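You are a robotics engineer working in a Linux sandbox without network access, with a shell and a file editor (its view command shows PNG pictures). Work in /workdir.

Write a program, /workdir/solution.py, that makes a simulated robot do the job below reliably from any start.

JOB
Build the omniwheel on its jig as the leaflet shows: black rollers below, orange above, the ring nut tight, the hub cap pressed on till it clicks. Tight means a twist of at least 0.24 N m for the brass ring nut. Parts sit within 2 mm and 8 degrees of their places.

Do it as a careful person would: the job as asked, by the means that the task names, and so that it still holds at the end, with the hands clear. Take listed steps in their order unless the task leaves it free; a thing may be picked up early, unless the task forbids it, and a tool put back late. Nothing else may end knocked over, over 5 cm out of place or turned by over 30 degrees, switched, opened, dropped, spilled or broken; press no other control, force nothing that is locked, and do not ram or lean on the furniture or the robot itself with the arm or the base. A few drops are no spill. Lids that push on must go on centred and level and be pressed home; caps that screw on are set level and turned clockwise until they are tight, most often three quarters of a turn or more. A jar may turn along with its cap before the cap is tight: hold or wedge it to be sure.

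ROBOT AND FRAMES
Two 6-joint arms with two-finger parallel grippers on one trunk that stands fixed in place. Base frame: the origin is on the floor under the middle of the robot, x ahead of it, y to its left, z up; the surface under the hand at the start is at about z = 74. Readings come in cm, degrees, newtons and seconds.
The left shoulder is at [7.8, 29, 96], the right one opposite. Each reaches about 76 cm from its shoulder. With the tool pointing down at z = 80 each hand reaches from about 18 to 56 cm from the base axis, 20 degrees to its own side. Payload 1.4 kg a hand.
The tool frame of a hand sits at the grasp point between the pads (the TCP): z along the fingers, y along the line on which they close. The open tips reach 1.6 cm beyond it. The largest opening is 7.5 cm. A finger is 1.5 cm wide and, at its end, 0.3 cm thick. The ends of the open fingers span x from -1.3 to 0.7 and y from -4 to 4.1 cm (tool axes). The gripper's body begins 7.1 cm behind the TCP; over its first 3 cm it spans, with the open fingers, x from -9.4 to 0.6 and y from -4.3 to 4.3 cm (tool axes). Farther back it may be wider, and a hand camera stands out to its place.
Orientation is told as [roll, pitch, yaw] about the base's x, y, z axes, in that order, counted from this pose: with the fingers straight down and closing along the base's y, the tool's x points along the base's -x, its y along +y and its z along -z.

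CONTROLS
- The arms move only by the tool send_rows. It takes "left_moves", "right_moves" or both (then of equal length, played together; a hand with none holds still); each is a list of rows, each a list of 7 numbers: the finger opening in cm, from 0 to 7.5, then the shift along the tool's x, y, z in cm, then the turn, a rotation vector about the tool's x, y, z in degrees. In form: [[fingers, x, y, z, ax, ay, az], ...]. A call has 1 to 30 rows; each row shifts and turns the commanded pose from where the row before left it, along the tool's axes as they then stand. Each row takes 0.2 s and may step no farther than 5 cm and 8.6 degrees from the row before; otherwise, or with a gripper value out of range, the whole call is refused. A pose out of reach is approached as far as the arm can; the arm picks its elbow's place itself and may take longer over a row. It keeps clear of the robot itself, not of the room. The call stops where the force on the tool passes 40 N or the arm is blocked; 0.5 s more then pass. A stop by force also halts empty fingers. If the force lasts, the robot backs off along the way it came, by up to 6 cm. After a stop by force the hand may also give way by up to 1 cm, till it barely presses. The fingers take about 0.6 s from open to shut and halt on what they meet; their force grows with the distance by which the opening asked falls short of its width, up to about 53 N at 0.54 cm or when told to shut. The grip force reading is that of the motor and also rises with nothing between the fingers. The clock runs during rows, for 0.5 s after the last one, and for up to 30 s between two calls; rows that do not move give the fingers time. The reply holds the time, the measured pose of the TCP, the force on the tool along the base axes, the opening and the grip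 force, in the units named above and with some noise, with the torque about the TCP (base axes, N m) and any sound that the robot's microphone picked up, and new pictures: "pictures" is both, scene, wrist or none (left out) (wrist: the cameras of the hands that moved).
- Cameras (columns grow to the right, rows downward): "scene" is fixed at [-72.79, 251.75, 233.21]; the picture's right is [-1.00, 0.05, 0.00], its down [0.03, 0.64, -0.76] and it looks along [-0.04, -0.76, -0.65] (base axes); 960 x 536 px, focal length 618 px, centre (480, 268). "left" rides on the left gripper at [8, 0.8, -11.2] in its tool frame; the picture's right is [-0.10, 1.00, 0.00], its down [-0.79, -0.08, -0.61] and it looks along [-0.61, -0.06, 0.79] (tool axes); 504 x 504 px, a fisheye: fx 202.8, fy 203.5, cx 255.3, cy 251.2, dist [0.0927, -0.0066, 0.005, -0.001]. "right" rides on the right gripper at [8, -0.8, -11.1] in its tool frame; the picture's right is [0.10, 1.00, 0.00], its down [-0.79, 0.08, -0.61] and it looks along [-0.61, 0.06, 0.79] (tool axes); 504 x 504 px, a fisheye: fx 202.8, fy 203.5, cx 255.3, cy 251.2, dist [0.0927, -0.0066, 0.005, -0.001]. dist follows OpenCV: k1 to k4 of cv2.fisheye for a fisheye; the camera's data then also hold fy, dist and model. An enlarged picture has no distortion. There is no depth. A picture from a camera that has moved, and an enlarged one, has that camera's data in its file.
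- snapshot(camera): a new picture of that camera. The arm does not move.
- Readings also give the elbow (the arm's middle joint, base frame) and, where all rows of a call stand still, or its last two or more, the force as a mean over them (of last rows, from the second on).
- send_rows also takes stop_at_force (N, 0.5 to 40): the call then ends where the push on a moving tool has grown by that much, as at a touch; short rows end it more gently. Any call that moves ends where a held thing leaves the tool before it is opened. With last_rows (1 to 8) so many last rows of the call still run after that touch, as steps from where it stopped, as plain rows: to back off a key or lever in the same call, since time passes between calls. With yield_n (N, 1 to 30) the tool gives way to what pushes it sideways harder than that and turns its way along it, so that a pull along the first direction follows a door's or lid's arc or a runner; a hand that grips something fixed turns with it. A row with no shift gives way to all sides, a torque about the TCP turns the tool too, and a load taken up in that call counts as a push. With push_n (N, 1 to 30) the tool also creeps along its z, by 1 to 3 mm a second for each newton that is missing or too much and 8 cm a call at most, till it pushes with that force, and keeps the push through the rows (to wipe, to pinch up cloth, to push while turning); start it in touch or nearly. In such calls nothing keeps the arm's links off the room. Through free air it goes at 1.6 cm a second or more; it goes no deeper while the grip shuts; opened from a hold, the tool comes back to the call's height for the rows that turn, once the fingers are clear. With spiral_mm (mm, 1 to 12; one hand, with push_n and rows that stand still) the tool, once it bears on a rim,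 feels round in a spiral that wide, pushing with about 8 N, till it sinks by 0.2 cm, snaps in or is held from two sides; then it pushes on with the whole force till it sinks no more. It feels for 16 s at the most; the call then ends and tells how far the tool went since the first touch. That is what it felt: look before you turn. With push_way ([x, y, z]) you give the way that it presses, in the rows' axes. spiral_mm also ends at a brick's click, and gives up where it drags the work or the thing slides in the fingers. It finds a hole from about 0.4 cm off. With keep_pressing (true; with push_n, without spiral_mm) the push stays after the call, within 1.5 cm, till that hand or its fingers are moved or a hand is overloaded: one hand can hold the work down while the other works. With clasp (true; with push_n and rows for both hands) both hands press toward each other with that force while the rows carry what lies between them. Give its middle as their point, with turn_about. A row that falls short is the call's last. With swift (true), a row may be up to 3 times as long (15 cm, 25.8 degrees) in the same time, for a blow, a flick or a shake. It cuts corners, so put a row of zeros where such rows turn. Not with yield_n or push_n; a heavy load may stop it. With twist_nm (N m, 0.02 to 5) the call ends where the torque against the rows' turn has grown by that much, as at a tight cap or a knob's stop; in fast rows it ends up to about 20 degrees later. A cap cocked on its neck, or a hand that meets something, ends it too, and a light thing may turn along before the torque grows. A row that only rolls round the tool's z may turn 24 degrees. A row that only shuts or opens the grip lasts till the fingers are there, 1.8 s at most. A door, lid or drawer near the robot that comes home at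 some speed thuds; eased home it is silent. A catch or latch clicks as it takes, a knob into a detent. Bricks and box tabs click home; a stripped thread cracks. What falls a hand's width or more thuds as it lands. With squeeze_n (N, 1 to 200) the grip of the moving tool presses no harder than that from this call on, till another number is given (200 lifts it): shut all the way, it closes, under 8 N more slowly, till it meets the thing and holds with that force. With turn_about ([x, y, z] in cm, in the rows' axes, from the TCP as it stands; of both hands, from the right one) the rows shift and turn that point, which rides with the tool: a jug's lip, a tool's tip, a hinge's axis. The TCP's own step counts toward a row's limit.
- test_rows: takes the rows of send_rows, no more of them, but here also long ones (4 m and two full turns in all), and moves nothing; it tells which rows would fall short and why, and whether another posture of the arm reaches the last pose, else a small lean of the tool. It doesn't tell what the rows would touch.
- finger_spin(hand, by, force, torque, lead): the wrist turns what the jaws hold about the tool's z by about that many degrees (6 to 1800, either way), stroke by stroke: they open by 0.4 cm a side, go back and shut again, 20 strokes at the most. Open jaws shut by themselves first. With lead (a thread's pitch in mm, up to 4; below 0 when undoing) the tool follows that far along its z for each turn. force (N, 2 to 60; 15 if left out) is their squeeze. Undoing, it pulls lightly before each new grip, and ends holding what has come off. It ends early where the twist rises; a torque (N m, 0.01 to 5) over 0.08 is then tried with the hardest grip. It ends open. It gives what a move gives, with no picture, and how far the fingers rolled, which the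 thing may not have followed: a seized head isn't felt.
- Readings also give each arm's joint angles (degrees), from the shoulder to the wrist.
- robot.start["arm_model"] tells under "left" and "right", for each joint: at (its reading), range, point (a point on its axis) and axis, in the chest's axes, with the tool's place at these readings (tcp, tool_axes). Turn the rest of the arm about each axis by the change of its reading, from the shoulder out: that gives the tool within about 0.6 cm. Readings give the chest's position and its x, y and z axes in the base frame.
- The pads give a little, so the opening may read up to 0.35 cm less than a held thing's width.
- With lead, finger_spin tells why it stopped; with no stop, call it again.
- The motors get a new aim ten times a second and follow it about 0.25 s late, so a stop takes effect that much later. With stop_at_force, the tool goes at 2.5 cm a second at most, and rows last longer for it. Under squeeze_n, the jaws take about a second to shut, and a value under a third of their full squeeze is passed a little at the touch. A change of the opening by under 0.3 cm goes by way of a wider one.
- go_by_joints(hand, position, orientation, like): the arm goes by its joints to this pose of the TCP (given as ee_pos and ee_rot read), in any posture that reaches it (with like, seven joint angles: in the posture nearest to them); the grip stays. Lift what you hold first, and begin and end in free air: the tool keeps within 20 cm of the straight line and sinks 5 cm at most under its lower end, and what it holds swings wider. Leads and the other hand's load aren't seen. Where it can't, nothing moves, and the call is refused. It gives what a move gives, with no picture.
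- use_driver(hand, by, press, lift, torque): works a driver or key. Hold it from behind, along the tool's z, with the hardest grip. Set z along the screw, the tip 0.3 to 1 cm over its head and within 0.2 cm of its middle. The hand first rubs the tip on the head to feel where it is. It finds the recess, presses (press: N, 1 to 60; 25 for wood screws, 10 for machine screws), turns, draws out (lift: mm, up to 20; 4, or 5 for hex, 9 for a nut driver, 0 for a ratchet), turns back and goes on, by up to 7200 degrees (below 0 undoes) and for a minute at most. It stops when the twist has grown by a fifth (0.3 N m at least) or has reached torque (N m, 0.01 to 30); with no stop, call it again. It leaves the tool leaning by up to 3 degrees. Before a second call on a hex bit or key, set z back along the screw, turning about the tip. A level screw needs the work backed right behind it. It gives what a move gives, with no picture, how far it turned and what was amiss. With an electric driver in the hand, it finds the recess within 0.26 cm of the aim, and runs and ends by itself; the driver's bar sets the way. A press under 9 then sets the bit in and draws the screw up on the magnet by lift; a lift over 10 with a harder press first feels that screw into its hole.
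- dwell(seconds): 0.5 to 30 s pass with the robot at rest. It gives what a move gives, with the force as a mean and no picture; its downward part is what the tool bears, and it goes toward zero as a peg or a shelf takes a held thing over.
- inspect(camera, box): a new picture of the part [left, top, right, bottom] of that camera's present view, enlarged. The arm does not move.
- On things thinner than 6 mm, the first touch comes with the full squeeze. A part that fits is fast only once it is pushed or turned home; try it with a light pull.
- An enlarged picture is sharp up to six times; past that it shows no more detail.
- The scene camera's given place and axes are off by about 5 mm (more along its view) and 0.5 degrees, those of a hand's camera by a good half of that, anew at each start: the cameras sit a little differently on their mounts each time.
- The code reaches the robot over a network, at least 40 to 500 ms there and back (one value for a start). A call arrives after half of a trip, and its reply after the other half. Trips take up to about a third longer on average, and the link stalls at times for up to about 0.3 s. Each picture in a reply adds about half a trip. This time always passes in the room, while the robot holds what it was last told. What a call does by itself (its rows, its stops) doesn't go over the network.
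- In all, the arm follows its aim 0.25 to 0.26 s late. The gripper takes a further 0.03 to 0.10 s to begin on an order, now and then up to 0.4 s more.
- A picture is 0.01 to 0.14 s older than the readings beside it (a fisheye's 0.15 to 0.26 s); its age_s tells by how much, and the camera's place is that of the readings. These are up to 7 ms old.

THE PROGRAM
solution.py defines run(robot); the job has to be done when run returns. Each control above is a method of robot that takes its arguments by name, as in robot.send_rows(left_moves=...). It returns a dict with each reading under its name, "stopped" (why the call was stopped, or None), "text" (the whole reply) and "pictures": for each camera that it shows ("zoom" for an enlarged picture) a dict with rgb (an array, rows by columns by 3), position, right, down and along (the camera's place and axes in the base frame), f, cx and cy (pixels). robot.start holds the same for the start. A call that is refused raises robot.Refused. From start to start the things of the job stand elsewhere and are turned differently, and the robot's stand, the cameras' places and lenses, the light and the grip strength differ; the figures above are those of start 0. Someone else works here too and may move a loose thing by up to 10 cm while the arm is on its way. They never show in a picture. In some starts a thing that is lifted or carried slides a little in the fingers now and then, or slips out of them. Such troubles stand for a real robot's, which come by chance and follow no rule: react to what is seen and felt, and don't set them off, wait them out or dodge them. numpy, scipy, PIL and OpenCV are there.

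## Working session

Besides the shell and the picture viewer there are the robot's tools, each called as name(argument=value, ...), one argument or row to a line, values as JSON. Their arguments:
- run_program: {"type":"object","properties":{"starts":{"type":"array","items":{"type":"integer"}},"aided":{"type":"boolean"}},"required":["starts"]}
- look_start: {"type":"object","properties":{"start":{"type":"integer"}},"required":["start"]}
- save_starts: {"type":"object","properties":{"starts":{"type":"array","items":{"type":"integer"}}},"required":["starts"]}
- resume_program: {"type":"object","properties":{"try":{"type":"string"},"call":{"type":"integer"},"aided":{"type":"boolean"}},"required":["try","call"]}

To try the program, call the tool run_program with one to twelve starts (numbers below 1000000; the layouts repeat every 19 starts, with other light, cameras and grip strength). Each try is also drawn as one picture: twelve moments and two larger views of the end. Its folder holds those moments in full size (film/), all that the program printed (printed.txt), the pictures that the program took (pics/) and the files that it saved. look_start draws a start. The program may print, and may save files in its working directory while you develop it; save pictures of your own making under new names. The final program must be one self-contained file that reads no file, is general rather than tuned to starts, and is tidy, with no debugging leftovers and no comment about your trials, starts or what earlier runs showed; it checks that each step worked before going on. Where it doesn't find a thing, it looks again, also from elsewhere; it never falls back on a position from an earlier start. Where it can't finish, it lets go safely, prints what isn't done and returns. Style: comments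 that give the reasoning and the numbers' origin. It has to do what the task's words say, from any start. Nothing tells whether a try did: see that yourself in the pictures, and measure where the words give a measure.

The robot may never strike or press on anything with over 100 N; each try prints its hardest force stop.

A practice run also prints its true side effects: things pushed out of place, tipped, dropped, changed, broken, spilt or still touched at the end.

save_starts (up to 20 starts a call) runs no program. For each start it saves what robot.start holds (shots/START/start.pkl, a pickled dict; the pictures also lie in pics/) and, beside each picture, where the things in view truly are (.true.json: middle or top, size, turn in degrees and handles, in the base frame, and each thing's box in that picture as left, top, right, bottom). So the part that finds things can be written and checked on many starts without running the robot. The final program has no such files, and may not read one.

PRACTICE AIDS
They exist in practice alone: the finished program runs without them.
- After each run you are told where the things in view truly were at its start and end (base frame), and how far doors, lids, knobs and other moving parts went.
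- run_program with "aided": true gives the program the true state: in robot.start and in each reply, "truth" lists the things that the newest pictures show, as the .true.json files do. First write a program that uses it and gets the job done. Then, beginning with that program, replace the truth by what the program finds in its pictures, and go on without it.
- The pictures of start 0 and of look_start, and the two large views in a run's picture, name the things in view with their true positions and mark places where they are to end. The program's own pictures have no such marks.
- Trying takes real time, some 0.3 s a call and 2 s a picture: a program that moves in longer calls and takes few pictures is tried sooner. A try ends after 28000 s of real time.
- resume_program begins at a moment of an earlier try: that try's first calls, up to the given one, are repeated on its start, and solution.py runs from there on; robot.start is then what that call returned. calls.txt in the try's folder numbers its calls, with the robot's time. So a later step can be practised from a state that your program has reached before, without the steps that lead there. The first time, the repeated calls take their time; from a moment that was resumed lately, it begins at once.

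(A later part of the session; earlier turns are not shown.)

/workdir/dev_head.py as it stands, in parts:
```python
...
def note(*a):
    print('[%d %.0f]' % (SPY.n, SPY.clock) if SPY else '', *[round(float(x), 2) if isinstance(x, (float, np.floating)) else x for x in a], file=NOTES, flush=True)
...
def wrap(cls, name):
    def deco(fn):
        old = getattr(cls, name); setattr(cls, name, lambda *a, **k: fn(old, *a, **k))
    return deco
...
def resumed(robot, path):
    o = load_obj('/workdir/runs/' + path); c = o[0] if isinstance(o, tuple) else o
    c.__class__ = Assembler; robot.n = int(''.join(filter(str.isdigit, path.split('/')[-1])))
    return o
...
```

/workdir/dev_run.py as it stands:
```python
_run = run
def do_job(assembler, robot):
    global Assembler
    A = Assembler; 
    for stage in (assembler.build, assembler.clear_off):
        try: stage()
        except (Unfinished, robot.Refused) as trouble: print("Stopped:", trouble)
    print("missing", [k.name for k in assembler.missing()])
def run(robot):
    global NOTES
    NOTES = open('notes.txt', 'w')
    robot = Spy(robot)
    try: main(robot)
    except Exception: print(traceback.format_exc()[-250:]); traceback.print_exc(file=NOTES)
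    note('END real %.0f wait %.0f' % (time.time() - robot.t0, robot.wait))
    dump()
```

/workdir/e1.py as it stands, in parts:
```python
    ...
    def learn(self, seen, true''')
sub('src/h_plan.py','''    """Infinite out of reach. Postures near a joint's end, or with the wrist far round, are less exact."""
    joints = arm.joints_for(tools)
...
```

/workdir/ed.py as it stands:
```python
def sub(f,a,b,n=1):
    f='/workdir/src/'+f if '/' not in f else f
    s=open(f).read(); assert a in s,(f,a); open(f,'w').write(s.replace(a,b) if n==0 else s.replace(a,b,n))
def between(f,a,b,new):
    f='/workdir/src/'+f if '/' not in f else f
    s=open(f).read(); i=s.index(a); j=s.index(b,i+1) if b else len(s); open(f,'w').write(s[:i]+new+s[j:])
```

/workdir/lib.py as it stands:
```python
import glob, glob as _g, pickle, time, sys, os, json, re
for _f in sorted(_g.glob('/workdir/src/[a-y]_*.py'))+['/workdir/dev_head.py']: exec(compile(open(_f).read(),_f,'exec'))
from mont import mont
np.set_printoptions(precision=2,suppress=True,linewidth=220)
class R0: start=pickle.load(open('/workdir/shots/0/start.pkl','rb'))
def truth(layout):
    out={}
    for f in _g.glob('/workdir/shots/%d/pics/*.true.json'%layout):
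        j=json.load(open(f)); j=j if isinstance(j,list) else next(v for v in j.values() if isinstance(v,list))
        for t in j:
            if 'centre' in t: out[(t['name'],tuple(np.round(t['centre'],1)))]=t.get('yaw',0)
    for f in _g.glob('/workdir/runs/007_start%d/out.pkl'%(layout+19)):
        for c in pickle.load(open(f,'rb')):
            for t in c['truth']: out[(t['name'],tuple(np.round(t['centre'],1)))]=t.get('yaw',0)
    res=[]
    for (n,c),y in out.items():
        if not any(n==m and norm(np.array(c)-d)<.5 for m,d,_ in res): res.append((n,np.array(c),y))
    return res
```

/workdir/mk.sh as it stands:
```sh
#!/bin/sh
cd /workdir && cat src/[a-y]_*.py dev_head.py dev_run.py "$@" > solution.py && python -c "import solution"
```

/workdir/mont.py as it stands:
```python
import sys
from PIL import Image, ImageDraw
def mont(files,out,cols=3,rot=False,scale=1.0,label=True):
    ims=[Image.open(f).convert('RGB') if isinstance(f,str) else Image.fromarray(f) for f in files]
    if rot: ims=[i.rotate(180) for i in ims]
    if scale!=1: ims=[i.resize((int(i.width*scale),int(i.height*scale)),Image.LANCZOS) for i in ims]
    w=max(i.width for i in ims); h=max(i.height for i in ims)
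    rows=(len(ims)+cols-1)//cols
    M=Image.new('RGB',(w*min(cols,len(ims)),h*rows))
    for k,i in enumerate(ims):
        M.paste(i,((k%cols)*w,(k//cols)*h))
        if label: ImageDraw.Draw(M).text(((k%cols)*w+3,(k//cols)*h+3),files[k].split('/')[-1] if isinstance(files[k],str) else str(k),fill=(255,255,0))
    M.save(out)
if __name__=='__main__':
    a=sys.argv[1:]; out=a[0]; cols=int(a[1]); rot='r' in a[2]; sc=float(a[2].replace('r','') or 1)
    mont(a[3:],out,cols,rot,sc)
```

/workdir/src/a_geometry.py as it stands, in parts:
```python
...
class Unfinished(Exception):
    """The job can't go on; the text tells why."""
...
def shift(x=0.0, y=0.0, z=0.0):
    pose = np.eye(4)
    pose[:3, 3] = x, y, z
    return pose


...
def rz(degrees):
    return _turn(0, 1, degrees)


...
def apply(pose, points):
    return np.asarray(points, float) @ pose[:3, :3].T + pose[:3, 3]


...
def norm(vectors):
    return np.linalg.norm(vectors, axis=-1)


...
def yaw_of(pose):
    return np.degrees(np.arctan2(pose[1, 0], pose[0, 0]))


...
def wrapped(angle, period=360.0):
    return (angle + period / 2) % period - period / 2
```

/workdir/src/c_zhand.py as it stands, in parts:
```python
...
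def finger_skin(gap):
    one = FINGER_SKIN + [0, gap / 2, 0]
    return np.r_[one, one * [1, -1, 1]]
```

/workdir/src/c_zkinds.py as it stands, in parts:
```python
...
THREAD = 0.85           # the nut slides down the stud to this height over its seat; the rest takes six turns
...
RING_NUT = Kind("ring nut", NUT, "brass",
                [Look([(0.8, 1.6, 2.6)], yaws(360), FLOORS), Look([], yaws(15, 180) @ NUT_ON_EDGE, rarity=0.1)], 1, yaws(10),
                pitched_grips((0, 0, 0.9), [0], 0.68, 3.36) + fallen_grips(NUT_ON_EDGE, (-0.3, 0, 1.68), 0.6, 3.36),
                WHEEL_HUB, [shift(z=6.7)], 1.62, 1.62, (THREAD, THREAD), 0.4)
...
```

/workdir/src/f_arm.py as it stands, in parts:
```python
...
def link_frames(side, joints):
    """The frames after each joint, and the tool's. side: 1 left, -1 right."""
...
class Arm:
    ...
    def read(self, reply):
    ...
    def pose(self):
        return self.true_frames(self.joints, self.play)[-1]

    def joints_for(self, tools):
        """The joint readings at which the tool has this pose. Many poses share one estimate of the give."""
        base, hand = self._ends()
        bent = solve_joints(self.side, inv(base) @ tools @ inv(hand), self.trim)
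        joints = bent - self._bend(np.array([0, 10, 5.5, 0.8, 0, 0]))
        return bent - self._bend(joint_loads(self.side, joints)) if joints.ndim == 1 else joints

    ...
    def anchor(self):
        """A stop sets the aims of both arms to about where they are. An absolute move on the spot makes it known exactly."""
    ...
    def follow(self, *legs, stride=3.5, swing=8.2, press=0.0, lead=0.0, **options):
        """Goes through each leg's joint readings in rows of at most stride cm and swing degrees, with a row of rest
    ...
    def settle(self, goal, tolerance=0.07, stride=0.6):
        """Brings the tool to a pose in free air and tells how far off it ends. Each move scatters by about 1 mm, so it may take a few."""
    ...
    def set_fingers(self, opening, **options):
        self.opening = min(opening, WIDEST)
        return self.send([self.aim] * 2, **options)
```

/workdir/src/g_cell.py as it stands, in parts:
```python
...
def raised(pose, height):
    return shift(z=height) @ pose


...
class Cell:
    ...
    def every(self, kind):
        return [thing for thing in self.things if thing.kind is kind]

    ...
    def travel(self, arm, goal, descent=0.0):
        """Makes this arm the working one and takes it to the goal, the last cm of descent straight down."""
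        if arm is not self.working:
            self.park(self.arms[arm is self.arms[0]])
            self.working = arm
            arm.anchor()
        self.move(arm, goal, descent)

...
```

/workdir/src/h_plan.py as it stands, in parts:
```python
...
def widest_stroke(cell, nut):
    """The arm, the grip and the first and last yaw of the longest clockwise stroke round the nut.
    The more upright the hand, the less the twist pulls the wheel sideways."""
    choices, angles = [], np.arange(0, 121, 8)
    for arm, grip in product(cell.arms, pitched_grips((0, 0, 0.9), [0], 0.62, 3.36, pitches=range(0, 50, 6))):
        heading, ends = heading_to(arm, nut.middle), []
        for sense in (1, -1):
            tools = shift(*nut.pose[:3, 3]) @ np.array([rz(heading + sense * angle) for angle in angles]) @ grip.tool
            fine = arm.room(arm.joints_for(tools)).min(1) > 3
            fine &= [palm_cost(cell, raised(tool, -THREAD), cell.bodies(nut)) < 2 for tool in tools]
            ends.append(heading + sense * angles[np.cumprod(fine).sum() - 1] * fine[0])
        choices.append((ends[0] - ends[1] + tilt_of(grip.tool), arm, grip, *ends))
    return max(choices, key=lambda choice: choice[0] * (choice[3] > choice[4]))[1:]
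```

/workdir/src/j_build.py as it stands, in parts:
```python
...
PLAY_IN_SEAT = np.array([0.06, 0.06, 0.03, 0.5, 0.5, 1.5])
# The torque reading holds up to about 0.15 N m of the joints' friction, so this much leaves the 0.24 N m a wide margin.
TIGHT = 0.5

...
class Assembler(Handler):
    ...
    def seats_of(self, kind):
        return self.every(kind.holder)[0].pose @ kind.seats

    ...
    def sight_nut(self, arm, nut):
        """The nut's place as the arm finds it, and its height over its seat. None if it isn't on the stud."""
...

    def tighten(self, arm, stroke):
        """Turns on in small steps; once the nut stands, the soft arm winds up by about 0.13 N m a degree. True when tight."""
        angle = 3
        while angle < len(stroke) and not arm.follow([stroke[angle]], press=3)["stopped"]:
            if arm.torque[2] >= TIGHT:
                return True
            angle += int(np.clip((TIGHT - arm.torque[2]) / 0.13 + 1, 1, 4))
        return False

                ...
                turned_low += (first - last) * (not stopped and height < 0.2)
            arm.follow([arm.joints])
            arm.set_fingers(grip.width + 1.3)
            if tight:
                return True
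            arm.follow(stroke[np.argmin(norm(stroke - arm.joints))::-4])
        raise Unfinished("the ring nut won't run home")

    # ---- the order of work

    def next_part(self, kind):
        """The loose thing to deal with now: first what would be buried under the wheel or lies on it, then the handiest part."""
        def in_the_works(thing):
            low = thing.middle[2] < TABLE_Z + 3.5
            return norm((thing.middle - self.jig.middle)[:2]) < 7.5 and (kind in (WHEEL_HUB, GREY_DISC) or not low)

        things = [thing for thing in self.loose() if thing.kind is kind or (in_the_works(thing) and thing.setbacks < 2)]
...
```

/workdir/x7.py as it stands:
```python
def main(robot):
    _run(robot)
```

```bash
cd /workdir && cp -r src old/src_043 && python - <<'E'
from ed import *
between('src/j_build.py','    def tighten(self, arm, stroke):','    # ---- the order of work','''    def holds_nut(self, arm, grip, floor):
        """Whether the fingers have the nut, and stay clear of the blue disc's top at this height.
        If the thread drew them down on that disc they would jam there, which feels like a tight nut."""
        return abs(arm.gap - grip.width) < 0.45 and apply(arm.pose, finger_skin(arm.gap))[:, 2].min() > floor + 0.25

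    def tighten(self, arm, stroke):
        """Turns on by 3 degrees at a time; a seated nut takes about 0.07 N m more with each step. True when it is tight."""
        reached = np.argmin(norm(stroke - arm.joints))
        for joints in stroke[reached + 3:reached + 50:3]:
            if arm.follow([joints], press=1.5)["stopped"]:
                break
            if arm.torque[2] >= TIGHT:
                return True
        return False

    def screw_down(self, nut):
        """Runs the nut down stroke by stroke with a light grip, and makes its last turn with the hardest. True when it is tight."""
        arm, grip, first, last = widest_stroke(self, nut)
        seat = self.seats_of(RING_NUT)[0]
        nut.pose = raised(seat, np.clip(nut.pose[2, 3] - seat[2, 3], 0, THREAD))
        arm.opening = grip.width + 1.3
        self.travel(arm, raised(shift(*nut.pose[:3, 3]) @ rz(first) @ grip.tool, 1.5), descent=1)
        turned = 0
        for _ in range(15 + int(9 * 360 / (first - last))):     # half again as many turns as the thread has
            place, height = self.sight_nut(arm, nut)
            # A nut that hasn't sunk in two and a half turns has missed the thread.
            if place is None or (turned > 900 and height > THREAD - 0.1):
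                return False
            # A stroke's postures, degree by degree.
            stroke = [arm.joints_for(shift(*place) @ rz(yaw) @ grip.tool) for yaw in np.arange(first, last, -1)]
            floor, low, tight = place[2] - height, height < 0.15, False
            arm.settle(shift(*place) @ rz(first) @ grip.tool, 0.12)
            arm.set_fingers(0, squeeze_n=55 if low else 12)
            # The arm may drift up or down by 3 mm while the fingers shut; a poor grip is taken anew.
            if self.holds_nut(arm, grip, floor):
                # A stop takes a quarter of a second to act, so the last turn is made slowly.
                stopped = arm.follow(stroke[::4], swing=4 if low else 8.2, press=1.5, twist_nm=0.2)["stopped"]
                turned += (first - last) * (not stopped)
                tight = low and stopped and self.tighten(arm, stroke)
                arm.follow([arm.joints])
                tight = tight and self.holds_nut(arm, grip, floor)
            arm.set_fingers(grip.width + 1.3)
            if tight:
                return True
            arm.follow(stroke[np.argmin(norm(stroke - arm.joints))::-4])
        raise Unfinished("the ring nut won't run home")

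''')
sub('src/j_build.py','''# The torque reading holds up to about 0.15 N m of the joints' friction, so this much leaves the 0.24 N m a wide margin.
TIGHT = 0.5''','''# The torque reading holds up to about 0.2 N m of the joints' friction, so this much leaves the 0.24 N m a good margin.
TIGHT = 0.55''')
sub('src/h_plan.py','[0], 0.62, 3.36, pitches','[0], 0.42, 3.36, pitches')
E
grep -n "the order of work" -B3 -A3 src/j_build.py; cat ed.py; ls runs/040_start120/state*.pkl | tail -4; grep -n "INSTALLED ring nut" runs/040_start120/notes.txt runs/040_start123/notes.txt
```

```text
263-            arm.follow(stroke[np.argmin(norm(stroke - arm.joints))::-4])
264-        raise Unfinished("the ring nut won't run home")
265-
266:    # ---- the order of work
267-
268-    def next_part(self, kind):
269-        """The loose thing to deal with now: first what would be buried under the wheel or lies on it, then the handiest part."""
def sub(f,a,b,n=1):
    f='/workdir/src/'+f if '/' not in f else f
    s=open(f).read(); assert a in s,(f,a); open(f,'w').write(s.replace(a,b) if n==0 else s.replace(a,b,n))
def between(f,a,b,new):
    f='/workdir/src/'+f if '/' not in f else f
    s=open(f).read(); i=s.index(a); j=s.index(b,i+1) if b else len(s); open(f,'w').write(s[:i]+new+s[j:])
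runs/040_start120/state579.pkl
runs/040_start120/state611.pkl
runs/040_start120/state770.pkl
runs/040_start120/state800.pkl
runs/040_start120/notes.txt:831:[770 1425] INSTALLED ring nut
runs/040_start123/notes.txt:805:[731 1303] INSTALLED ring nut
```

```bash
cd /workdir && cat >> dev_head.py <<'E'
@wrap(Assembler, 'holds_nut')
def _(old, c, arm, grip, floor):
    r = old(c, arm, grip, floor); note('  TIPS' if r else '  TIPS-BAD', apply(arm.pose, finger_skin(arm.gap))[:, 2].min() - floor, arm.gap); return r
E
cat > x21.py <<'E'
def main(robot):
    c = resumed(robot, '040_start120/state770.pkl')
    nut = c.every(RING_NUT)[0]; nut.seat = None
    print(c.screw_down(nut)); c.sight_nut(c.working, nut)
E
./mk.sh x21.py
```

```text
(no output)
```

resume_program(
  try="040_start120",
  call=770,
)

```text
start 120: the program ran to its end; ended at 1442 s after 12 calls; force stops 0; side effects: none; picture: runs/044_start120/film.png
truly, at the start (base frame, cm): wheel hub middle [54.7, -33.8, 78.2], turned 177.0 degrees; grey lower disc middle [67.7, 21.4, 74.6], turned 89.0 degrees; white middle disc middle [64.0, 6.1, 75.1], turned -83.0 degrees; blue top disc middle [59.3, -14.4, 75.3], turned -59.0 degrees; black barrel roller middle [39.6, -9.7, 75.0], turned -122.0 degrees; black barrel roller middle [52.4, -3.5, 75.8], turned 151.0 degrees; black barrel roller middle [69.5, -6.3, 75.0], turned 71.0 degrees; black barrel roller middle [36.4, -0.9, 75.0], turned 144.0 degrees; black barrel roller middle [48.6, -9.8, 75.8], turned -50.0 degrees; black barrel roller middle [27.4, 13.0, 75.0], turned -152.0 degrees; orange barrel roller middle [42.8, 5.0, 75.0], turned -74.0 degrees; orange barrel roller middle [40.1, -15.0, 75.0], turned -17.0 degrees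; orange barrel roller middle [61.6, -29.3, 75.0], turned -168.0 degrees; orange barrel roller middle [27.5, 0.4, 75.0], turned 90.0 degrees; orange barrel roller middle [34.7, -23.8, 75.0], turned -149.0 degrees; orange barrel roller middle [58.5, -24.7, 75.0], turned -15.0 degrees
truly, at the end (base frame, cm): wheel hub middle [48.0, -5.0, 80.6], turned -92.0 degrees; grey lower disc middle [48.0, -5.0, 77.7], turned 26.0 degrees; white middle disc middle [48.0, -5.0, 79.5], turned -94.0 degrees; blue top disc middle [48.0, -5.0, 81.8], turned -34.0 degrees; black barrel roller middle [51.3, -7.3, 78.2], turned -124.0 degrees; black barrel roller middle [48.3, -1.0, 78.2], turned 176.0 degrees; black barrel roller middle [51.6, -3.3, 78.2], turned -64.0 degrees; black barrel roller middle [44.4, -6.8, 78.2], turned 116.0 degrees; black barrel roller middle [47.7, -9.0, 78.2], turned -4.0 degrees; black barrel roller middle [44.7, -2.8, 78.2], turned 56.0 degrees; orange barrel roller middle [46.2, -1.5, 80.4], turned 26.0 degrees; orange barrel roller middle [44.0, -4.8, 80.4], turned 86.0 degrees; orange barrel roller middle [52.0, -5.4, 80.3], turned -94.0 degrees; orange barrel roller middle [49.7, -8.6, 80.3], turned -154.0 degrees; orange barrel roller middle [45.8, -8.3, 80.3], turned 146.0 degrees; orange barrel roller middle [50.2, -1.7, 80.3], turned -34.0 degrees
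True
```

```bash
cd /workdir && cat runs/044_start120/printed.txt; grep -v "glide" runs/044_start120/notes.txt | sed 's/lag \[.*\] z/z/' | cut -c1-200
```

```text
True
[770 0] !stroke right 6.0 224.0
[772 1429]   work True sup [0.61 0.58 0.62 0.63 0.62] off [-0.19 -0.04  0.17 -0.18 -0.42  0.09]
[772 1429] NUT -0.0 0.51 0.74
[776 1436]    fingers 0 -> 3.21 59.2
[776 1436]   TIPS 0.47 3.21
[777 1438]    STOPPED stopped in row 3 (right hand): the torque grew by the amount asked; the commanded pose is now the measured one
[777 1438]     push 1.5 F [1.4 1.1 0. ] T [-0.04  0.01  0.06] yaw -127.04 z 85.45 gap 3.21
[778 1438]     push 1.5 F [-0.5 -0.6  1.3] T [-0.09  0.09  0.47] yaw -128.2 z 85.36 gap 3.21
[779 1439]     push 1.5 F [3.3 0.4 0.6] T [-0.09  0.03  0.92] yaw -128.77 z 85.37 gap 3.21
[780 1440]   TIPS 0.44 3.21
[781 1441]    fingers 4.66 -> 4.61 0.2
[782 1441]   work True sup [0.54 0.56 0.6  0.59 0.59] off [-0.1  -0.12  0.2  -0.09 -0.43 -0.08]
[782 1441] NUT 0.0 0.5 0.64
[782 1441] END real 31 wait 28
```

```bash
cd /workdir && cat > t12.py <<'E'
from lib import *
d='runs/040_start120'
L=pickle.load(open(d+'/log.pkl','rb'))
N=open(d+'/notes.txt').read()
print([l[:60] for l in N.split('\n') if 'PLAN' in l and 'roller' not in l])
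held={}
for l in L:
    if l[0]=='call' and l[2]=='send_rows':
        name='left' if 'left_moves' in l[3] else 'right'
        T=link_frames(1 if name=='left' else -1,np.delete(l[4][name+'_joint angles'],2))[-1]
        y=yaw_of(T@rz(90)); op=l[3][name+'_moves'][-1][0]; g=l[4][name+'_finger_gap']
        if op==0 and name not in held: held[name]=(l[1],y,g)
        elif op>0 and name in held:
            n,y0,g0=held.pop(name)
            if g0>2.0: print(n,l[1],'gap',g0,'turned %.0f'%wrapped(y-y0,360))
E
python t12.py
```

```text
['[103 164] PLAN hub [ 53.58 -34.21  74.15] right w 2.2 open 3', '[132 212] PLAN grey disc [68.93 20.67 74.16] left w 5.71 ope', '[340 592] PLAN white disc [64.63  5.4  74.36] left w 5.71 op', '[583 1031] PLAN blue disc [ 59.   -14.98  74.21] right w 3.5', '[613 1084] PLAN ring nut [ 46.85 -45.14  74.19] right w 3.36', '[772 1431] PLAN hub cap [ 29.91 -28.49  74.22] right w 2.4 o']
108 123 gap 2.2 turned 93
138 153 gap 5.62 turned -59
306 331 gap 3.06 turned -105
350 376 gap 5.67 turned -8
512 519 gap 3.03 turned -19
592 606 gap 3.4 turned 28
619 629 gap 3.34 turned 69
634 637 gap 3.29 turned 141
641 644 gap 3.24 turned 140
651 654 gap 3.17 turned 140
658 661 gap 3.17 turned 140
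665 668 gap 3.22 turned 141
674 677 gap 3.25 turned 140
681 684 gap 3.25 turned 140
688 691 gap 3.2 turned 140
696 700 gap 3.26 turned 141
704 708 gap 3.23 turned 142
712 715 gap 3.19 turned -3
725 765 gap 3.17 turned -64
778 795 gap 2.32 turned 36
```

```bash
cd /workdir && cat > x22.py <<'E'
def nut_truth(robot):
    out = []
    for cam in ('right', 'left'):
        r = robot.snapshot(camera=cam)
        out = [(t['name'][-3:], t['centre'][2], t.get('yaw'), t.get('tilt')) for t in r.get('truth', []) if 'nut' in t['name'] or t['name'].endswith('hub') or 'blue' in t['name']]
        if any(o[0] == 'nut' for o in out): break
    return out
def main(robot):
    L = pickle.load(open('/workdir/runs/040_start120/log.pkl', 'rb'))
    for l in L:
        if l[0] == 'call' and l[2] == 'send_rows' and 695 < l[1] <= 765:
            r = robot.send_rows(**l[3])
            T = link_frames(-1, np.delete(r['right_joint angles'], 2))[-1]
            note(l[1], len(l[3]['right_moves']), 'yaw', yaw_of(T @ rz(90)), 'z', r['right_ee_pos'][2], 'gap', r['right_finger_gap'], r['right_gripper_force'], 'T', r['right_ft_torque'], nut_truth(robot) if l[1] < 716 or l[1] % 3 == 0 else '')
E
./mk.sh x22.py
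```

```text
(no output)
```

resume_program(
  try="040_start120",
  call=695,
  aided=true,
)

```text
start 120: the program ran to its end; ended at 1423 s after 106 calls; force stops 0; side effects: none; picture: runs/045_start120/film.png
truly, at the start (base frame, cm): wheel hub middle [54.7, -33.8, 78.2], turned 177.0 degrees; grey lower disc middle [67.7, 21.4, 74.6], turned 89.0 degrees; white middle disc middle [64.0, 6.1, 75.1], turned -83.0 degrees; blue top disc middle [59.3, -14.4, 75.3], turned -59.0 degrees; black barrel roller middle [39.6, -9.7, 75.0], turned -122.0 degrees; black barrel roller middle [52.4, -3.5, 75.8], turned 151.0 degrees; black barrel roller middle [69.5, -6.3, 75.0], turned 71.0 degrees; black barrel roller middle [36.4, -0.9, 75.0], turned 144.0 degrees; black barrel roller middle [48.6, -9.8, 75.8], turned -50.0 degrees; black barrel roller middle [27.4, 13.0, 75.0], turned -152.0 degrees; orange barrel roller middle [42.8, 5.0, 75.0], turned -74.0 degrees; orange barrel roller middle [40.1, -15.0, 75.0], turned -17.0 degrees; orange barrel roller middle [61.6, -29.3, 75.0], turned -168.0 degrees; orange barrel roller middle [27.5, 0.4, 75.0], turned 90.0 degrees; orange barrel roller middle [34.7, -23.8, 75.0], turned -149.0 degrees; orange barrel roller middle [58.5, -24.7, 75.0], turned -15.0 degrees
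truly, at the end (base frame, cm): wheel hub middle [48.0, -5.0, 80.6], turned -92.0 degrees; grey lower disc middle [48.0, -5.0, 77.7], turned 26.0 degrees; white middle disc middle [48.0, -5.0, 79.5], turned -94.0 degrees; blue top disc middle [48.0, -5.0, 81.8], turned -34.0 degrees; black barrel roller middle [51.3, -7.3, 78.2], turned -124.0 degrees; black barrel roller middle [48.3, -1.0, 78.2], turned 176.0 degrees; black barrel roller middle [44.4, -6.8, 78.2], turned 116.0 degrees; black barrel roller middle [47.7, -9.0, 78.2], turned -4.0 degrees; black barrel roller middle [44.7, -2.8, 78.2], turned 56.0 degrees; orange barrel roller middle [46.2, -1.4, 80.4], turned 26.0 degrees; orange barrel roller middle [44.0, -4.7, 80.4], turned 86.0 degrees; orange barrel roller middle [52.0, -5.4, 80.3], turned -94.0 degrees; orange barrel roller middle [49.7, -8.6, 80.3], turned -154.0 degrees; orange barrel roller middle [45.8, -8.3, 80.4], turned 146.0 degrees; orange barrel roller middle [50.3, -1.7, 80.3], turned -34.0 degrees; brass ring nut middle [48.0, -5.0, 83.5], turned -27.0 degrees
```

```bash
cd /workdir && cat runs/045_start120/printed.txt; cut -c1-200 runs/045_start120/notes.txt
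```

```text
[3 1310] 696 2 yaw -124.22 z 85.84 gap 3.22 15.1 T [-0.05, 0.04, -0.01] [('hub', 80.6, -92.0, 0), ('isc', 81.9, -33.0, 0), ('nut', 83.7, 105.0, 0)]
[5 1319] 697 30 yaw 118.58 z 85.57 gap 3.21 13.5 T [0.05, 0.02, 0.08] [('hub', 80.6, -92.0, 0), ('isc', 81.9, -34.0, 0), ('nut', 83.7, -9.0, 0)]
[7 1325] 698 26 yaw 16.34 z 85.57 gap 3.21 13.1 T [0.03, -0.15, 0.07] [('hub', 80.6, -92.0, 1), ('isc', 81.9, -34.0, 1), ('nut', 83.6, -111.0, 1)]
[9 1326] 699 1 yaw 16.33 z 85.59 gap 3.21 14.0 T [0.04, -0.08, -0.01] [('hub', 80.6, -92.0, 1), ('isc', 81.9, -34.0, 1), ('nut', 83.6, -111.0, 1)]
[11 1328] 700 2 yaw 16.33 z 85.52 gap 4.72 0.0 T [0.01, -0.01, -0.03] [('hub', 80.6, -92.0, 0), ('isc', 81.9, -33.0, 0), ('nut', 83.6, -111.0, 0)]
[13 1334] 701 27 yaw -127.33 z 85.59 gap 4.72 0.1 T [0.03, 0.0, -0.04] [('hub', 80.6, -92.0, 0), ('isc', 81.9, -33.0, 0), ('nut', 83.6, -111.0, 0)]
[15 1336] 703 3 yaw -124.12 z 85.8 gap 4.72 0.1 T [-0.03, 0.0, -0.04] [('hub', 80.6, -92.0, 0), ('isc', 81.9, -33.0, 0), ('nut', 83.6, -111.0, 0)]
[17 1338] 704 2 yaw -124.21 z 85.98 gap 3.23 7.2 T [-0.04, 0.01, -0.02] [('hub', 80.6, -92.0, 0), ('isc', 81.9, -33.0, 0), ('nut', 83.6, -111.0, 0)]
[19 1347] 705 30 yaw 118.69 z 85.66 gap 3.18 10.9 T [-0.02, -0.04, -0.04] [('hub', 80.6, -92.0, 0), ('isc', 81.9, -34.0, 0), ('nut', 83.6, 136.0, 0)]
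[21 1354] 706 26 yaw 17.42 z 85.73 gap 3.18 10.8 T [0.07, -0.07, 0.28] [('hub', 80.6, -93.0, 0), ('isc', 81.8, -34.0, 0), ('nut', 83.5, 37.0, 0)]
[23 1355] 707 1 yaw 17.42 z 85.81 gap 3.18 11.2 T [0.02, -0.06, 0.05] [('hub', 80.6, -93.0, 0), ('isc', 81.8, -34.0, 0), ('nut', 83.6, 37.0, 0)]
[25 1357] 708 2 yaw 17.32 z 85.83 gap 4.69 0.1 T [0.0, -0.04, 0.01] [('hub', 80.6, -92.0, 0), ('isc', 81.8, -34.0, 0), ('nut', 83.5, 38.0, 0)]
[27 1363] 709 27 yaw -126.33 z 85.31 gap 4.69 0.1 T [0.02, 0.0, -0.04] [('hub', 80.6, -92.0, 0), ('isc', 81.8, -34.0, 0), ('nut', 83.5, 38.0, 0)]
[29 1364] 711 3 yaw -124.32 z 85.44 gap 4.69 0.1 T [-0.03, 0.0, 0.01] [('hub', 80.6, -92.0, 0), ('isc', 81.8, -34.0, 0), ('nut', 83.5, 38.0, 0)]
[31 1367] 712 2 yaw -124.31 z 85.55 gap 3.23 8.0 T [-0.05, 0.04, -0.01] [('hub', 80.6, -92.0, 0), ('isc', 81.9, -33.0, 0), ('nut', 83.6, 38.0, 0)]
[32 1368]    STOPPED stopped in row 3 (right hand): the torque grew by the amount asked; the commanded pose is now the measured one
[33 1368] 713 30 yaw -128.52 z 85.48 gap 3.23 9.9 T [0.03, 0.01, -0.02] [('hub', 80.6, -92.0, 0), ('isc', 81.8, -33.0, 0), ('nut', 83.5, 37.0, 0)]
[35 1370] 714 1 yaw -128.52 z 85.47 gap 3.23 10.0 T [0.03, -0.05, 0.02] [('hub', 80.6, -92.0, 0), ('isc', 81.8, -34.0, 0), ('nut', 83.6, 37.0, 0)]
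[37 1371] 715 2 yaw -128.52 z 85.32 gap 4.67 0.0 T [-0.01, 0.03, 0.04] [('hub', 80.6, -92.0, 0), ('isc', 81.8, -34.0, 0), ('nut', 83.5, 37.0, 0)]
[38 1372] 716 1 yaw -129.03 z 85.2 gap 4.67 0.0 T [-0.05, 0.04, -0.04] 
[39 1374] 718 3 yaw -126.13 z 85.32 gap 4.67 0.2 T [0.0, -0.01, 0.04] 
[40 1375] 719 3 yaw -126.14 z 85.14 gap 4.67 0.0 T [0.05, -0.05, 0.07] 
[42 1376] 720 3 yaw -126.13 z 85.47 gap 4.67 0.1 T [0.04, -0.01, 0.0] [('hub', 80.6, -92.0, 0), ('isc', 81.8, -34.0, 0), ('nut', 83.5, 37.0, 0)]
[43 1378] 721 3 yaw -126.13 z 85.48 gap 4.67 0.1 T [0.0, 0.01, 0.02] 
[44 1379] 722 3 yaw -126.23 z 85.46 gap 4.67 0.0 T [0.0, 0.04, 0.0] 
[46 1380] 723 3 yaw -126.23 z 85.33 gap 4.67 0.1 T [-0.02, 0.0, -0.01] [('hub', 80.6, -92.0, 0), ('isc', 81.8, -34.0, 0), ('nut', 83.5, 37.0, 0)]
[47 1382] 724 3 yaw -126.13 z 85.3 gap 4.67 0.0 T [-0.01, 0.01, 0.01] 
[48 1383] 725 2 yaw -125.92 z 85.4 gap 3.22 35.3 T [-0.03, 0.09, 0.0] 
[50 1384] 726 1 yaw -127.93 z 85.29 gap 3.22 34.8 T [-0.04, -0.01, 0.15] [('hub', 80.6, -93.0, 0), ('isc', 81.8, -34.0, 0), ('nut', 83.6, 35.0, 0)]
[51 1385] 727 1 yaw -130.62 z 85.33 gap 3.22 34.4 T [-0.12, 0.16, 0.24] 
[52 1386] 728 1 yaw -133.42 z 85.29 gap 3.22 34.6 T [-0.08, 0.06, 0.19] 
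[54 1387] 729 1 yaw -136.51 z 85.31 gap 3.22 35.1 T [-0.11, 0.09, 0.24] [('hub', 80.6, -93.0, 0), ('isc', 81.8, -34.0, 0), ('nut', 83.6, 27.0, 0)]
[55 1388] 730 1 yaw -139.31 z 85.28 gap 3.22 34.7 T [-0.08, 0.02, 0.25] 
[56 1389] 731 1 yaw -141.9 z 85.27 gap 3.22 34.9 T [-0.07, 0.1, 0.22] 
[58 1390] 732 1 yaw -145.2 z 85.24 gap 3.22 34.6 T [-0.1, 0.01, 0.25] [('hub', 80.6, -93.0, 0), ('isc', 81.8, -34.0, 0), ('nut', 83.5, 18.0, 0)]
[59 1391] 733 1 yaw -147.9 z 85.28 gap 3.22 35.1 T [-0.12, 0.03, 0.35] 
[60 1392] 734 1 yaw -149.89 z 85.24 gap 3.22 34.6 T [-0.05, 0.06, 0.34] 
[62 1393] 735 1 yaw -152.59 z 85.24 gap 3.22 34.9 T [0.03, 0.14, 0.39] [('hub', 80.6, -93.0, 0), ('isc', 81.8, -34.0, 0), ('nut', 83.5, 11.0, 0)]
[63 1394] 736 1 yaw -154.79 z 85.28 gap 3.22 34.2 T [-0.04, 0.13, 0.42] 
[64 1395] 737 1 yaw -156.49 z 85.23 gap 3.22 34.4 T [-0.02, 0.01, 0.31] 
[66 1396] 738 1 yaw -158.48 z 85.23 gap 3.22 35.6 T [0.03, -0.02, 0.35] [('hub', 80.6, -93.0, 0), ('isc', 81.8, -34.0, 0), ('nut', 83.5, 5.0, 0)]
[67 1397] 739 1 yaw -160.38 z 85.21 gap 3.22 35.5 T [0.02, -0.01, 0.34] 
[68 1398] 740 1 yaw -161.48 z 85.18 gap 3.22 34.4 T [0.06, 0.04, 0.41] 
[70 1398] 741 1 yaw -163.48 z 85.2 gap 3.22 34.7 T [0.08, 0.04, 0.33] [('hub', 80.6, -93.0, 0), ('isc', 81.8, -34.0, 0), ('nut', 83.5, 0.0, 0)]
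[71 1400] 742 1 yaw -165.39 z 85.21 gap 3.22 34.8 T [-0.04, 0.02, 0.33] 
[72 1400] 743 1 yaw -166.69 z 85.26 gap 3.22 34.9 T [-0.03, 0.17, 0.43] 
[74 1401] 744 1 yaw -168.38 z 85.16 gap 3.22 35.1 T [0.15, -0.16, 0.45] [('hub', 80.6, -93.0, 0), ('isc', 81.8, -34.0, 0), ('nut', 83.5, -5.0, 0)]
[75 1402] 745 1 yaw -169.6 z 85.22 gap 3.22 34.9 T [-0.03, 0.14, 0.34] 
[76 1403] 746 1 yaw -171.29 z 85.14 gap 3.22 34.5 T [0.1, 0.0, 0.45] 
[78 1404] 747 1 yaw -172.49 z 85.23 gap 3.22 34.7 T [-0.11, 0.0, 0.47] [('hub', 80.6, -93.0, 0), ('isc', 81.8, -34.0, 0), ('nut', 83.5, -9.0, 0)]
[79 1405] 748 1 yaw -174.1 z 85.18 gap 3.22 34.3 T [0.01, 0.05, 0.35] 
[80 1406] 749 1 yaw -175.5 z 85.21 gap 3.22 34.6 T [-0.02, 0.09, 0.4] 
[82 1407] 750 1 yaw -176.3 z 85.19 gap 3.22 34.8 T [0.06, 0.07, 0.31] [('hub', 80.6, -93.0, 0), ('isc', 81.8, -34.0, 0), ('nut', 83.5, -13.0, 0)]
[83 1408] 751 1 yaw -177.2 z 85.18 gap 3.22 34.9 T [-0.01, 0.05, 0.39] 
[84 1409] 752 1 yaw -178.21 z 85.19 gap 3.22 35.1 T [-0.02, 0.09, 0.36] 
[86 1410] 753 1 yaw 179.88 z 85.19 gap 3.22 34.7 T [0.01, 0.09, 0.42] [('hub', 80.6, -93.0, 0), ('isc', 81.8, -34.0, 0), ('nut', 83.5, -16.0, 0)]
[87 1411] 754 1 yaw 178.87 z 85.2 gap 3.22 34.7 T [0.0, 0.08, 0.43] 
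[88 1412] 755 1 yaw 176.86 z 85.17 gap 3.22 34.4 T [-0.01, 0.1, 0.43] 
[91 1413] 756 1 yaw 175.96 z 85.15 gap 3.22 35.1 T [0.0, 0.04, 0.45] [('hub', 80.6, -93.0, 0), ('isc', 81.8, -35.0, 0)]
[92 1414] 757 1 yaw 174.96 z 85.17 gap 3.22 34.8 T [0.05, 0.03, 0.42] 
[93 1415] 758 1 yaw 174.15 z 85.19 gap 3.22 34.8 T [-0.01, 0.07, 0.42] 
[96 1416] 759 1 yaw 173.36 z 85.19 gap 3.22 34.3 T [-0.03, 0.07, 0.42] [('hub', 80.6, -93.0, 1), ('isc', 81.8, -35.0, 1)]
[97 1417] 760 1 yaw 171.94 z 85.17 gap 3.22 35.0 T [0.02, 0.01, 0.48] 
[98 1418] 761 1 yaw 171.34 z 85.18 gap 3.22 34.2 T [0.0, 0.07, 0.41] 
[101 1419] 762 1 yaw 170.25 z 85.17 gap 3.22 34.4 T [0.01, 0.06, 0.44] [('hub', 80.6, -93.0, 1), ('isc', 81.8, -35.0, 1)]
[102 1420] 763 1 yaw 169.44 z 85.17 gap 3.22 35.3 T [0.01, 0.04, 0.41] 
[103 1421] 764 1 yaw 169.84 z 85.22 gap 3.22 34.3 T [0.06, 0.02, 0.04] 
[106 1422] 765 2 yaw 169.73 z 85.03 gap 4.67 0.1 T [-0.03, 0.02, -0.01] [('hub', 80.6, -92.0, 0), ('isc', 81.8, -34.0, 0)]
[106 1422] END real 351 wait 351
```

```bash
cd /workdir && python - <<'E'
from ed import *
sub('j_build.py','''Turns on by 3 degrees at a time; a seated nut takes about 0.07 N m more with each step.''','''Turns on by 2 degrees at a time; a seated nut takes about 0.05 N m more with each step.''')
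sub('j_build.py','stroke[reached + 3:reached + 50:3]','stroke[reached + 2:reached + 50:2]')
E
cat > x23.py <<'E'
def main(robot):
    global TIGHT
    c = resumed(robot, '042_start151/h656.pkl')[0]
    nut = c.every(RING_NUT)[0]
    print(c.screw_down(nut)); c.sight_nut(c.working, nut)
    c.travel(c.working, raised(c.working.pose, 8)); robot.dwell(seconds=10)
    TIGHT = 0.85
    print(c.screw_down(nut)); c.sight_nut(c.working, nut)
E
./mk.sh x23.py
```

```text
(no output)
```

resume_program(
  try="042_start151",
  call=656,
)

```text
start 151: the program ran to its end; ended at 1405 s after 49 calls; force stops 0; side effects: none; picture: runs/046_start151/film.png
truly, at the start (base frame, cm): wheel hub middle [59.3, -19.1, 78.2], turned 114.0 degrees; grey lower disc middle [72.6, 29.8, 74.6], turned -130.0 degrees; white middle disc middle [67.2, 13.3, 75.1], turned -70.0 degrees; blue top disc middle [64.6, -8.0, 75.3], turned 85.0 degrees; black barrel roller middle [48.3, 24.0, 75.4], turned 82.0 degrees; black barrel roller middle [37.9, -1.4, 75.0], turned -159.0 degrees; black barrel roller middle [53.0, 7.7, 75.0], turned 47.0 degrees; black barrel roller middle [29.9, 3.9, 75.0], turned -45.0 degrees; black barrel roller middle [56.6, 2.4, 75.0], turned -142.0 degrees; black barrel roller middle [38.8, 13.0, 75.0], turned -78.0 degrees; orange barrel roller middle [46.8, -9.7, 75.0], turned 155.0 degrees; orange barrel roller middle [35.3, -9.4, 75.0], turned 82.0 degrees; orange barrel roller middle [70.3, -16.8, 75.0], turned -49.0 degrees; orange barrel roller middle [39.8, 4.9, 75.0], turned -69.0 degrees; orange barrel roller middle [39.6, -31.8, 75.0], turned -48.0 degrees; brass ring nut middle [57.2, -30.6, 74.4], turned -114.0 degrees
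truly, at the end (base frame, cm): wheel hub middle [48.0, 0.0, 80.6], turned 148.0 degrees; grey lower disc middle [48.0, 0.0, 77.7], turned 147.0 degrees; white middle disc middle [48.0, 0.0, 79.5], turned -94.0 degrees; blue top disc middle [48.0, 0.0, 81.8], turned 84.0 degrees; black barrel roller middle [51.3, -2.2, 78.2], turned 57.0 degrees; black barrel roller middle [47.8, -4.0, 78.2], turned 177.0 degrees; black barrel roller middle [51.5, 1.8, 78.2], turned -63.0 degrees; black barrel roller middle [44.7, 2.2, 78.2], turned -123.0 degrees; black barrel roller middle [44.4, -1.8, 78.2], turned -63.0 degrees; black barrel roller middle [48.3, 4.0, 78.2], turned -3.0 degrees; orange barrel roller middle [52.0, -0.4, 80.4], turned -95.0 degrees; orange barrel roller middle [50.3, 3.2, 80.4], turned 145.0 degrees; orange barrel roller middle [45.7, -3.3, 80.3], turned -34.0 degrees; orange barrel roller middle [46.3, 3.6, 80.4], turned 25.0 degrees; orange barrel roller middle [44.1, 0.4, 80.4], turned -94.0 degrees; orange barrel roller middle [49.7, -3.6, 80.4], turned 25.0 degrees
True
True
```

```bash
cd /workdir && cat runs/046_start151/printed.txt; grep -v "glide" runs/046_start151/notes.txt | sed 's/lag \[.*\] z/z/; s/F \[[^]]*\]//' | cut -c1-160
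```

```text
True
True
[656 0] !stroke right 24.0 168.0
[659 1313]   work True sup [0.51 0.49 0.5  0.52 0.52] off [ 0.09 -0.03  0.11 -0.06 -0.26 -6.87]
[659 1313] NUT 0.08 0.59 0.09
[662 1320]    fingers 0 -> 3.29 52.8
[662 1320]   TIPS 0.56 3.29
[664 1330]     push 1.5  T [ 0.08 -0.06  0.02] yaw 50.11 z 85.44 gap 3.29
[666 1333]    fingers 4.66 -> 4.67 0.0
[668 1338]   work True sup [0.56 0.49 0.52 0.52 0.53] off [ 0.11 -0.11  0.1   0.11 -0.34 -6.7 ]
[668 1338] NUT 0.01 0.63 0.15
[673 1347]    fingers 0 -> 3.16 53.1
[673 1347]   TIPS 0.51 3.16
[675 1358]    STOPPED stopped in row 5 (right hand): the torque grew by the amount asked; the commanded pose is now the measured one
[675 1358]     push 1.5  T [0.   0.02 0.03] yaw 85.28 z 85.46 gap 3.15
[676 1359]     push 1.5  T [ 0.14 -0.15  0.23] yaw 83.88 z 85.36 gap 3.15
[677 1360]     push 1.5  T [ 0.03 -0.02  0.29] yaw 82.6 z 85.39 gap 3.15
[678 1361]     push 1.5  T [-0.14  0.13  0.28] yaw 80.41 z 85.47 gap 3.14
[679 1362]     push 1.5  T [0.03 0.11 0.35] yaw 78.95 z 85.38 gap 3.14
[680 1363]     push 1.5  T [0.01 0.05 0.43] yaw 76.98 z 85.46 gap 3.14
[681 1364]     push 1.5  T [ 0.13 -0.09  0.58] yaw 75.11 z 85.39 gap 3.14
[682 1365]   TIPS 0.44 3.14
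[683 1366]    fingers 4.66 -> 4.65 0.0
[684 1366]   work True sup [0.47 0.51 0.5  0.51 0.5 ] off [-0.08 -0.07  0.06  0.33  0.22 -7.1 ]
[684 1366] NUT -0.03 0.57 0.13
[687 1381] !stroke right 18.0 168.0
[689 1386]   work True sup [0.48 0.49 0.53 0.52 0.52] off [ 0.07 -0.02 -0.    0.05 -0.28 -6.78]
[689 1386] NUT -0.05 0.57 0.21
[691 1391]    fingers 0 -> 3.21 53.1
[691 1391]   TIPS 0.37 3.21
[692 1393]    STOPPED stopped in row 3 (right hand): the torque grew by the amount asked; the commanded pose is now the measured one
[692 1393]     push 1.5  T [ 0.01 -0.07 -0.03] yaw -146.18 z 85.19 gap 3.21
[693 1394]     push 1.5  T [0.   0.   0.23] yaw -147.99 z 85.24 gap 3.21
[694 1395]     push 1.5  T [ 0.05 -0.08  0.42] yaw -148.51 z 85.17 gap 3.21
[695 1396]     push 1.5  T [ 0.   -0.07  0.53] yaw -149.9 z 85.17 gap 3.21
[696 1397]     push 1.5  T [-0.04  0.17  0.72] yaw -151.79 z 85.26 gap 3.21
[697 1398]     push 1.5  T [ 0.06 -0.03  0.64] yaw -153.31 z 85.17 gap 3.21
[698 1399]     push 1.5  T [ 0.06 -0.06  0.71] yaw -155.08 z 85.22 gap 3.21
[699 1400]     push 1.5  T [-0.12  0.16  0.69] yaw -156.77 z 85.25 gap 3.21
[700 1400]     push 1.5  T [-0.01  0.07  0.79] yaw -158.65 z 85.21 gap 3.21
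[701 1402]     push 1.5  T [-0.04  0.09  0.82] yaw -160.43 z 85.22 gap 3.21
[702 1402]     push 1.5  T [-0.01  0.11  0.9 ] yaw -162.18 z 85.22 gap 3.21
[703 1404]   TIPS 0.4 3.21
[704 1405]    fingers 4.66 -> 4.66 0.1
[705 1405]   work True sup [0.55 0.55 0.53 0.54 0.53] off [ 0.04 -0.07  0.1   0.05 -0.49 -6.98]
[705 1405] NUT -0.06 0.54 0.26
[705 1405] END real 183 wait 176
```

```bash
cd /workdir && awk -F'[][ ]' '$2>=710 && $2<=728' runs/040_start120/notes.txt | sed 's/lag \[.*\] z/z/; s/F \[[^]]*\]//' | cut -c1-160; ls runs/044_start120 runs/044_start120/pics; python mont.py m.jpg 3 1 runs/044_start120/pics/*zoom*.png runs/046_start151/pics/$(ls runs/046_start151/pics | grep 'zoom.png' | tail -1)
```

```text
[710 1361]   work True sup [0.61 0.61 0.67 0.67 0.67] off [-0.24 -0.09  0.32 -0.12 -0.4  -2.2 ]
[710 1361] NUT -0.0 0.53 0.62
[711 1364]     glide [0.01 0.25 0.33] err [-0.07 -0.06 -0.03] rot 0.16  Tz -0.02
[712 1367]    fingers 0 -> 3.19 10.4
[713 1368]    STOPPED stopped in row 3 (right hand): the torque grew by the amount asked; the commanded pose is now the measured one
[713 1368]     push 1.5  T [ 0.06 -0.03 -0.01] yaw -130.23 z 85.41 gap 3.21
[715 1370]    fingers 4.66 -> 4.73 0.0
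[717 1371]   work True sup [0.58 0.56 0.61 0.61 0.61] off [-0.11 -0.09  0.26 -0.19 -0.59 -2.31]
[717 1371] NUT -0.0 0.51 0.65
[718 1374]     glide [0.36 0.01 0.13] err [-0.16  0.02 -0.32] rot 0.27  Tz -0.01
[719 1375]     glide [ 0.16 -0.02  0.32] err [-0.12  0.04 -0.11] rot 0.24  Tz -0.02
[720 1377]     glide [ 0.12 -0.04  0.11] err [-0.18  0.   -0.18] rot 0.31  Tz -0.01
[721 1378]     glide [ 0.18 -0.    0.18] err [-0.18  0.   -0.23] rot 0.29  Tz -0.01
[722 1379]     glide [ 0.18 -0.    0.23] err [-0.23 -0.03 -0.36] rot 0.36  Tz 0.04
[723 1380]     glide [0.23 0.03 0.36] err [-0.22 -0.02 -0.3 ] rot 0.36  Tz 0.01
[724 1382]     glide [0.22 0.02 0.3 ] err [-0.22 -0.04 -0.32] rot 0.33  Tz -0.01
[725 1383]    fingers 0 -> 3.17 35.1
[726 1384]     push 3  T [ 0.02 -0.14  0.14] yaw -129.48 z 84.93 gap 3.17
[727 1385]     push 3  T [-0.04 -0.01  0.19] yaw -131.92 z 84.93 gap 3.17
[728 1386]     push 3  T [-0.07  0.01  0.17] yaw -134.83 z 84.96 gap 3.17
runs/044_start120:
calls.txt
film
film.png
h772.pkl
h782.pkl
log.pkl
notes.txt
o772_work.jpg
o782_work.jpg
pics
printed.txt
solution.py

runs/044_start120/pics:
832_zoom.json
832_zoom.png
835_zoom.json
835_zoom.png
845_zoom.json
845_zoom.png
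```

View /workdir/m.jpg

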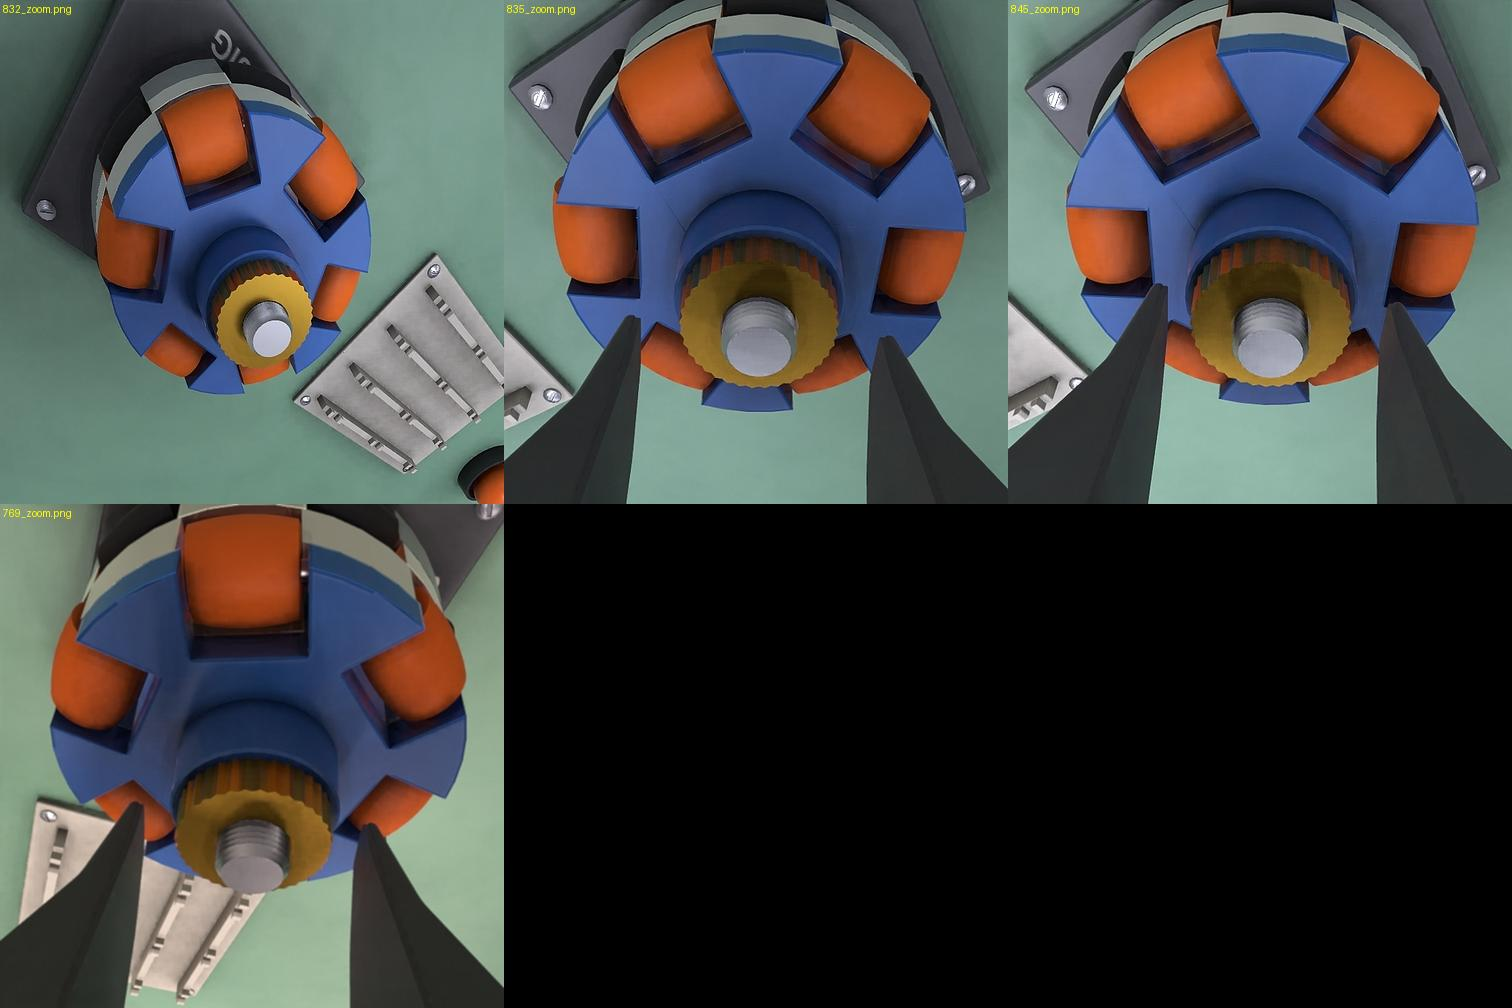

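```bash
cd /workdir && python - <<'E'
from ed import *
sub('j_build.py','''            arm.follow(stroke[np.argmin(norm(stroke - arm.joints))::-4])
''','''            arm.follow(stroke[np.argmin(norm(stroke - arm.joints))::-4])
            if arm.adrift:
                arm.anchor()
''')
E
./mk.sh x7.py && cp -r src old/src_047
```

```text
(no output)
```

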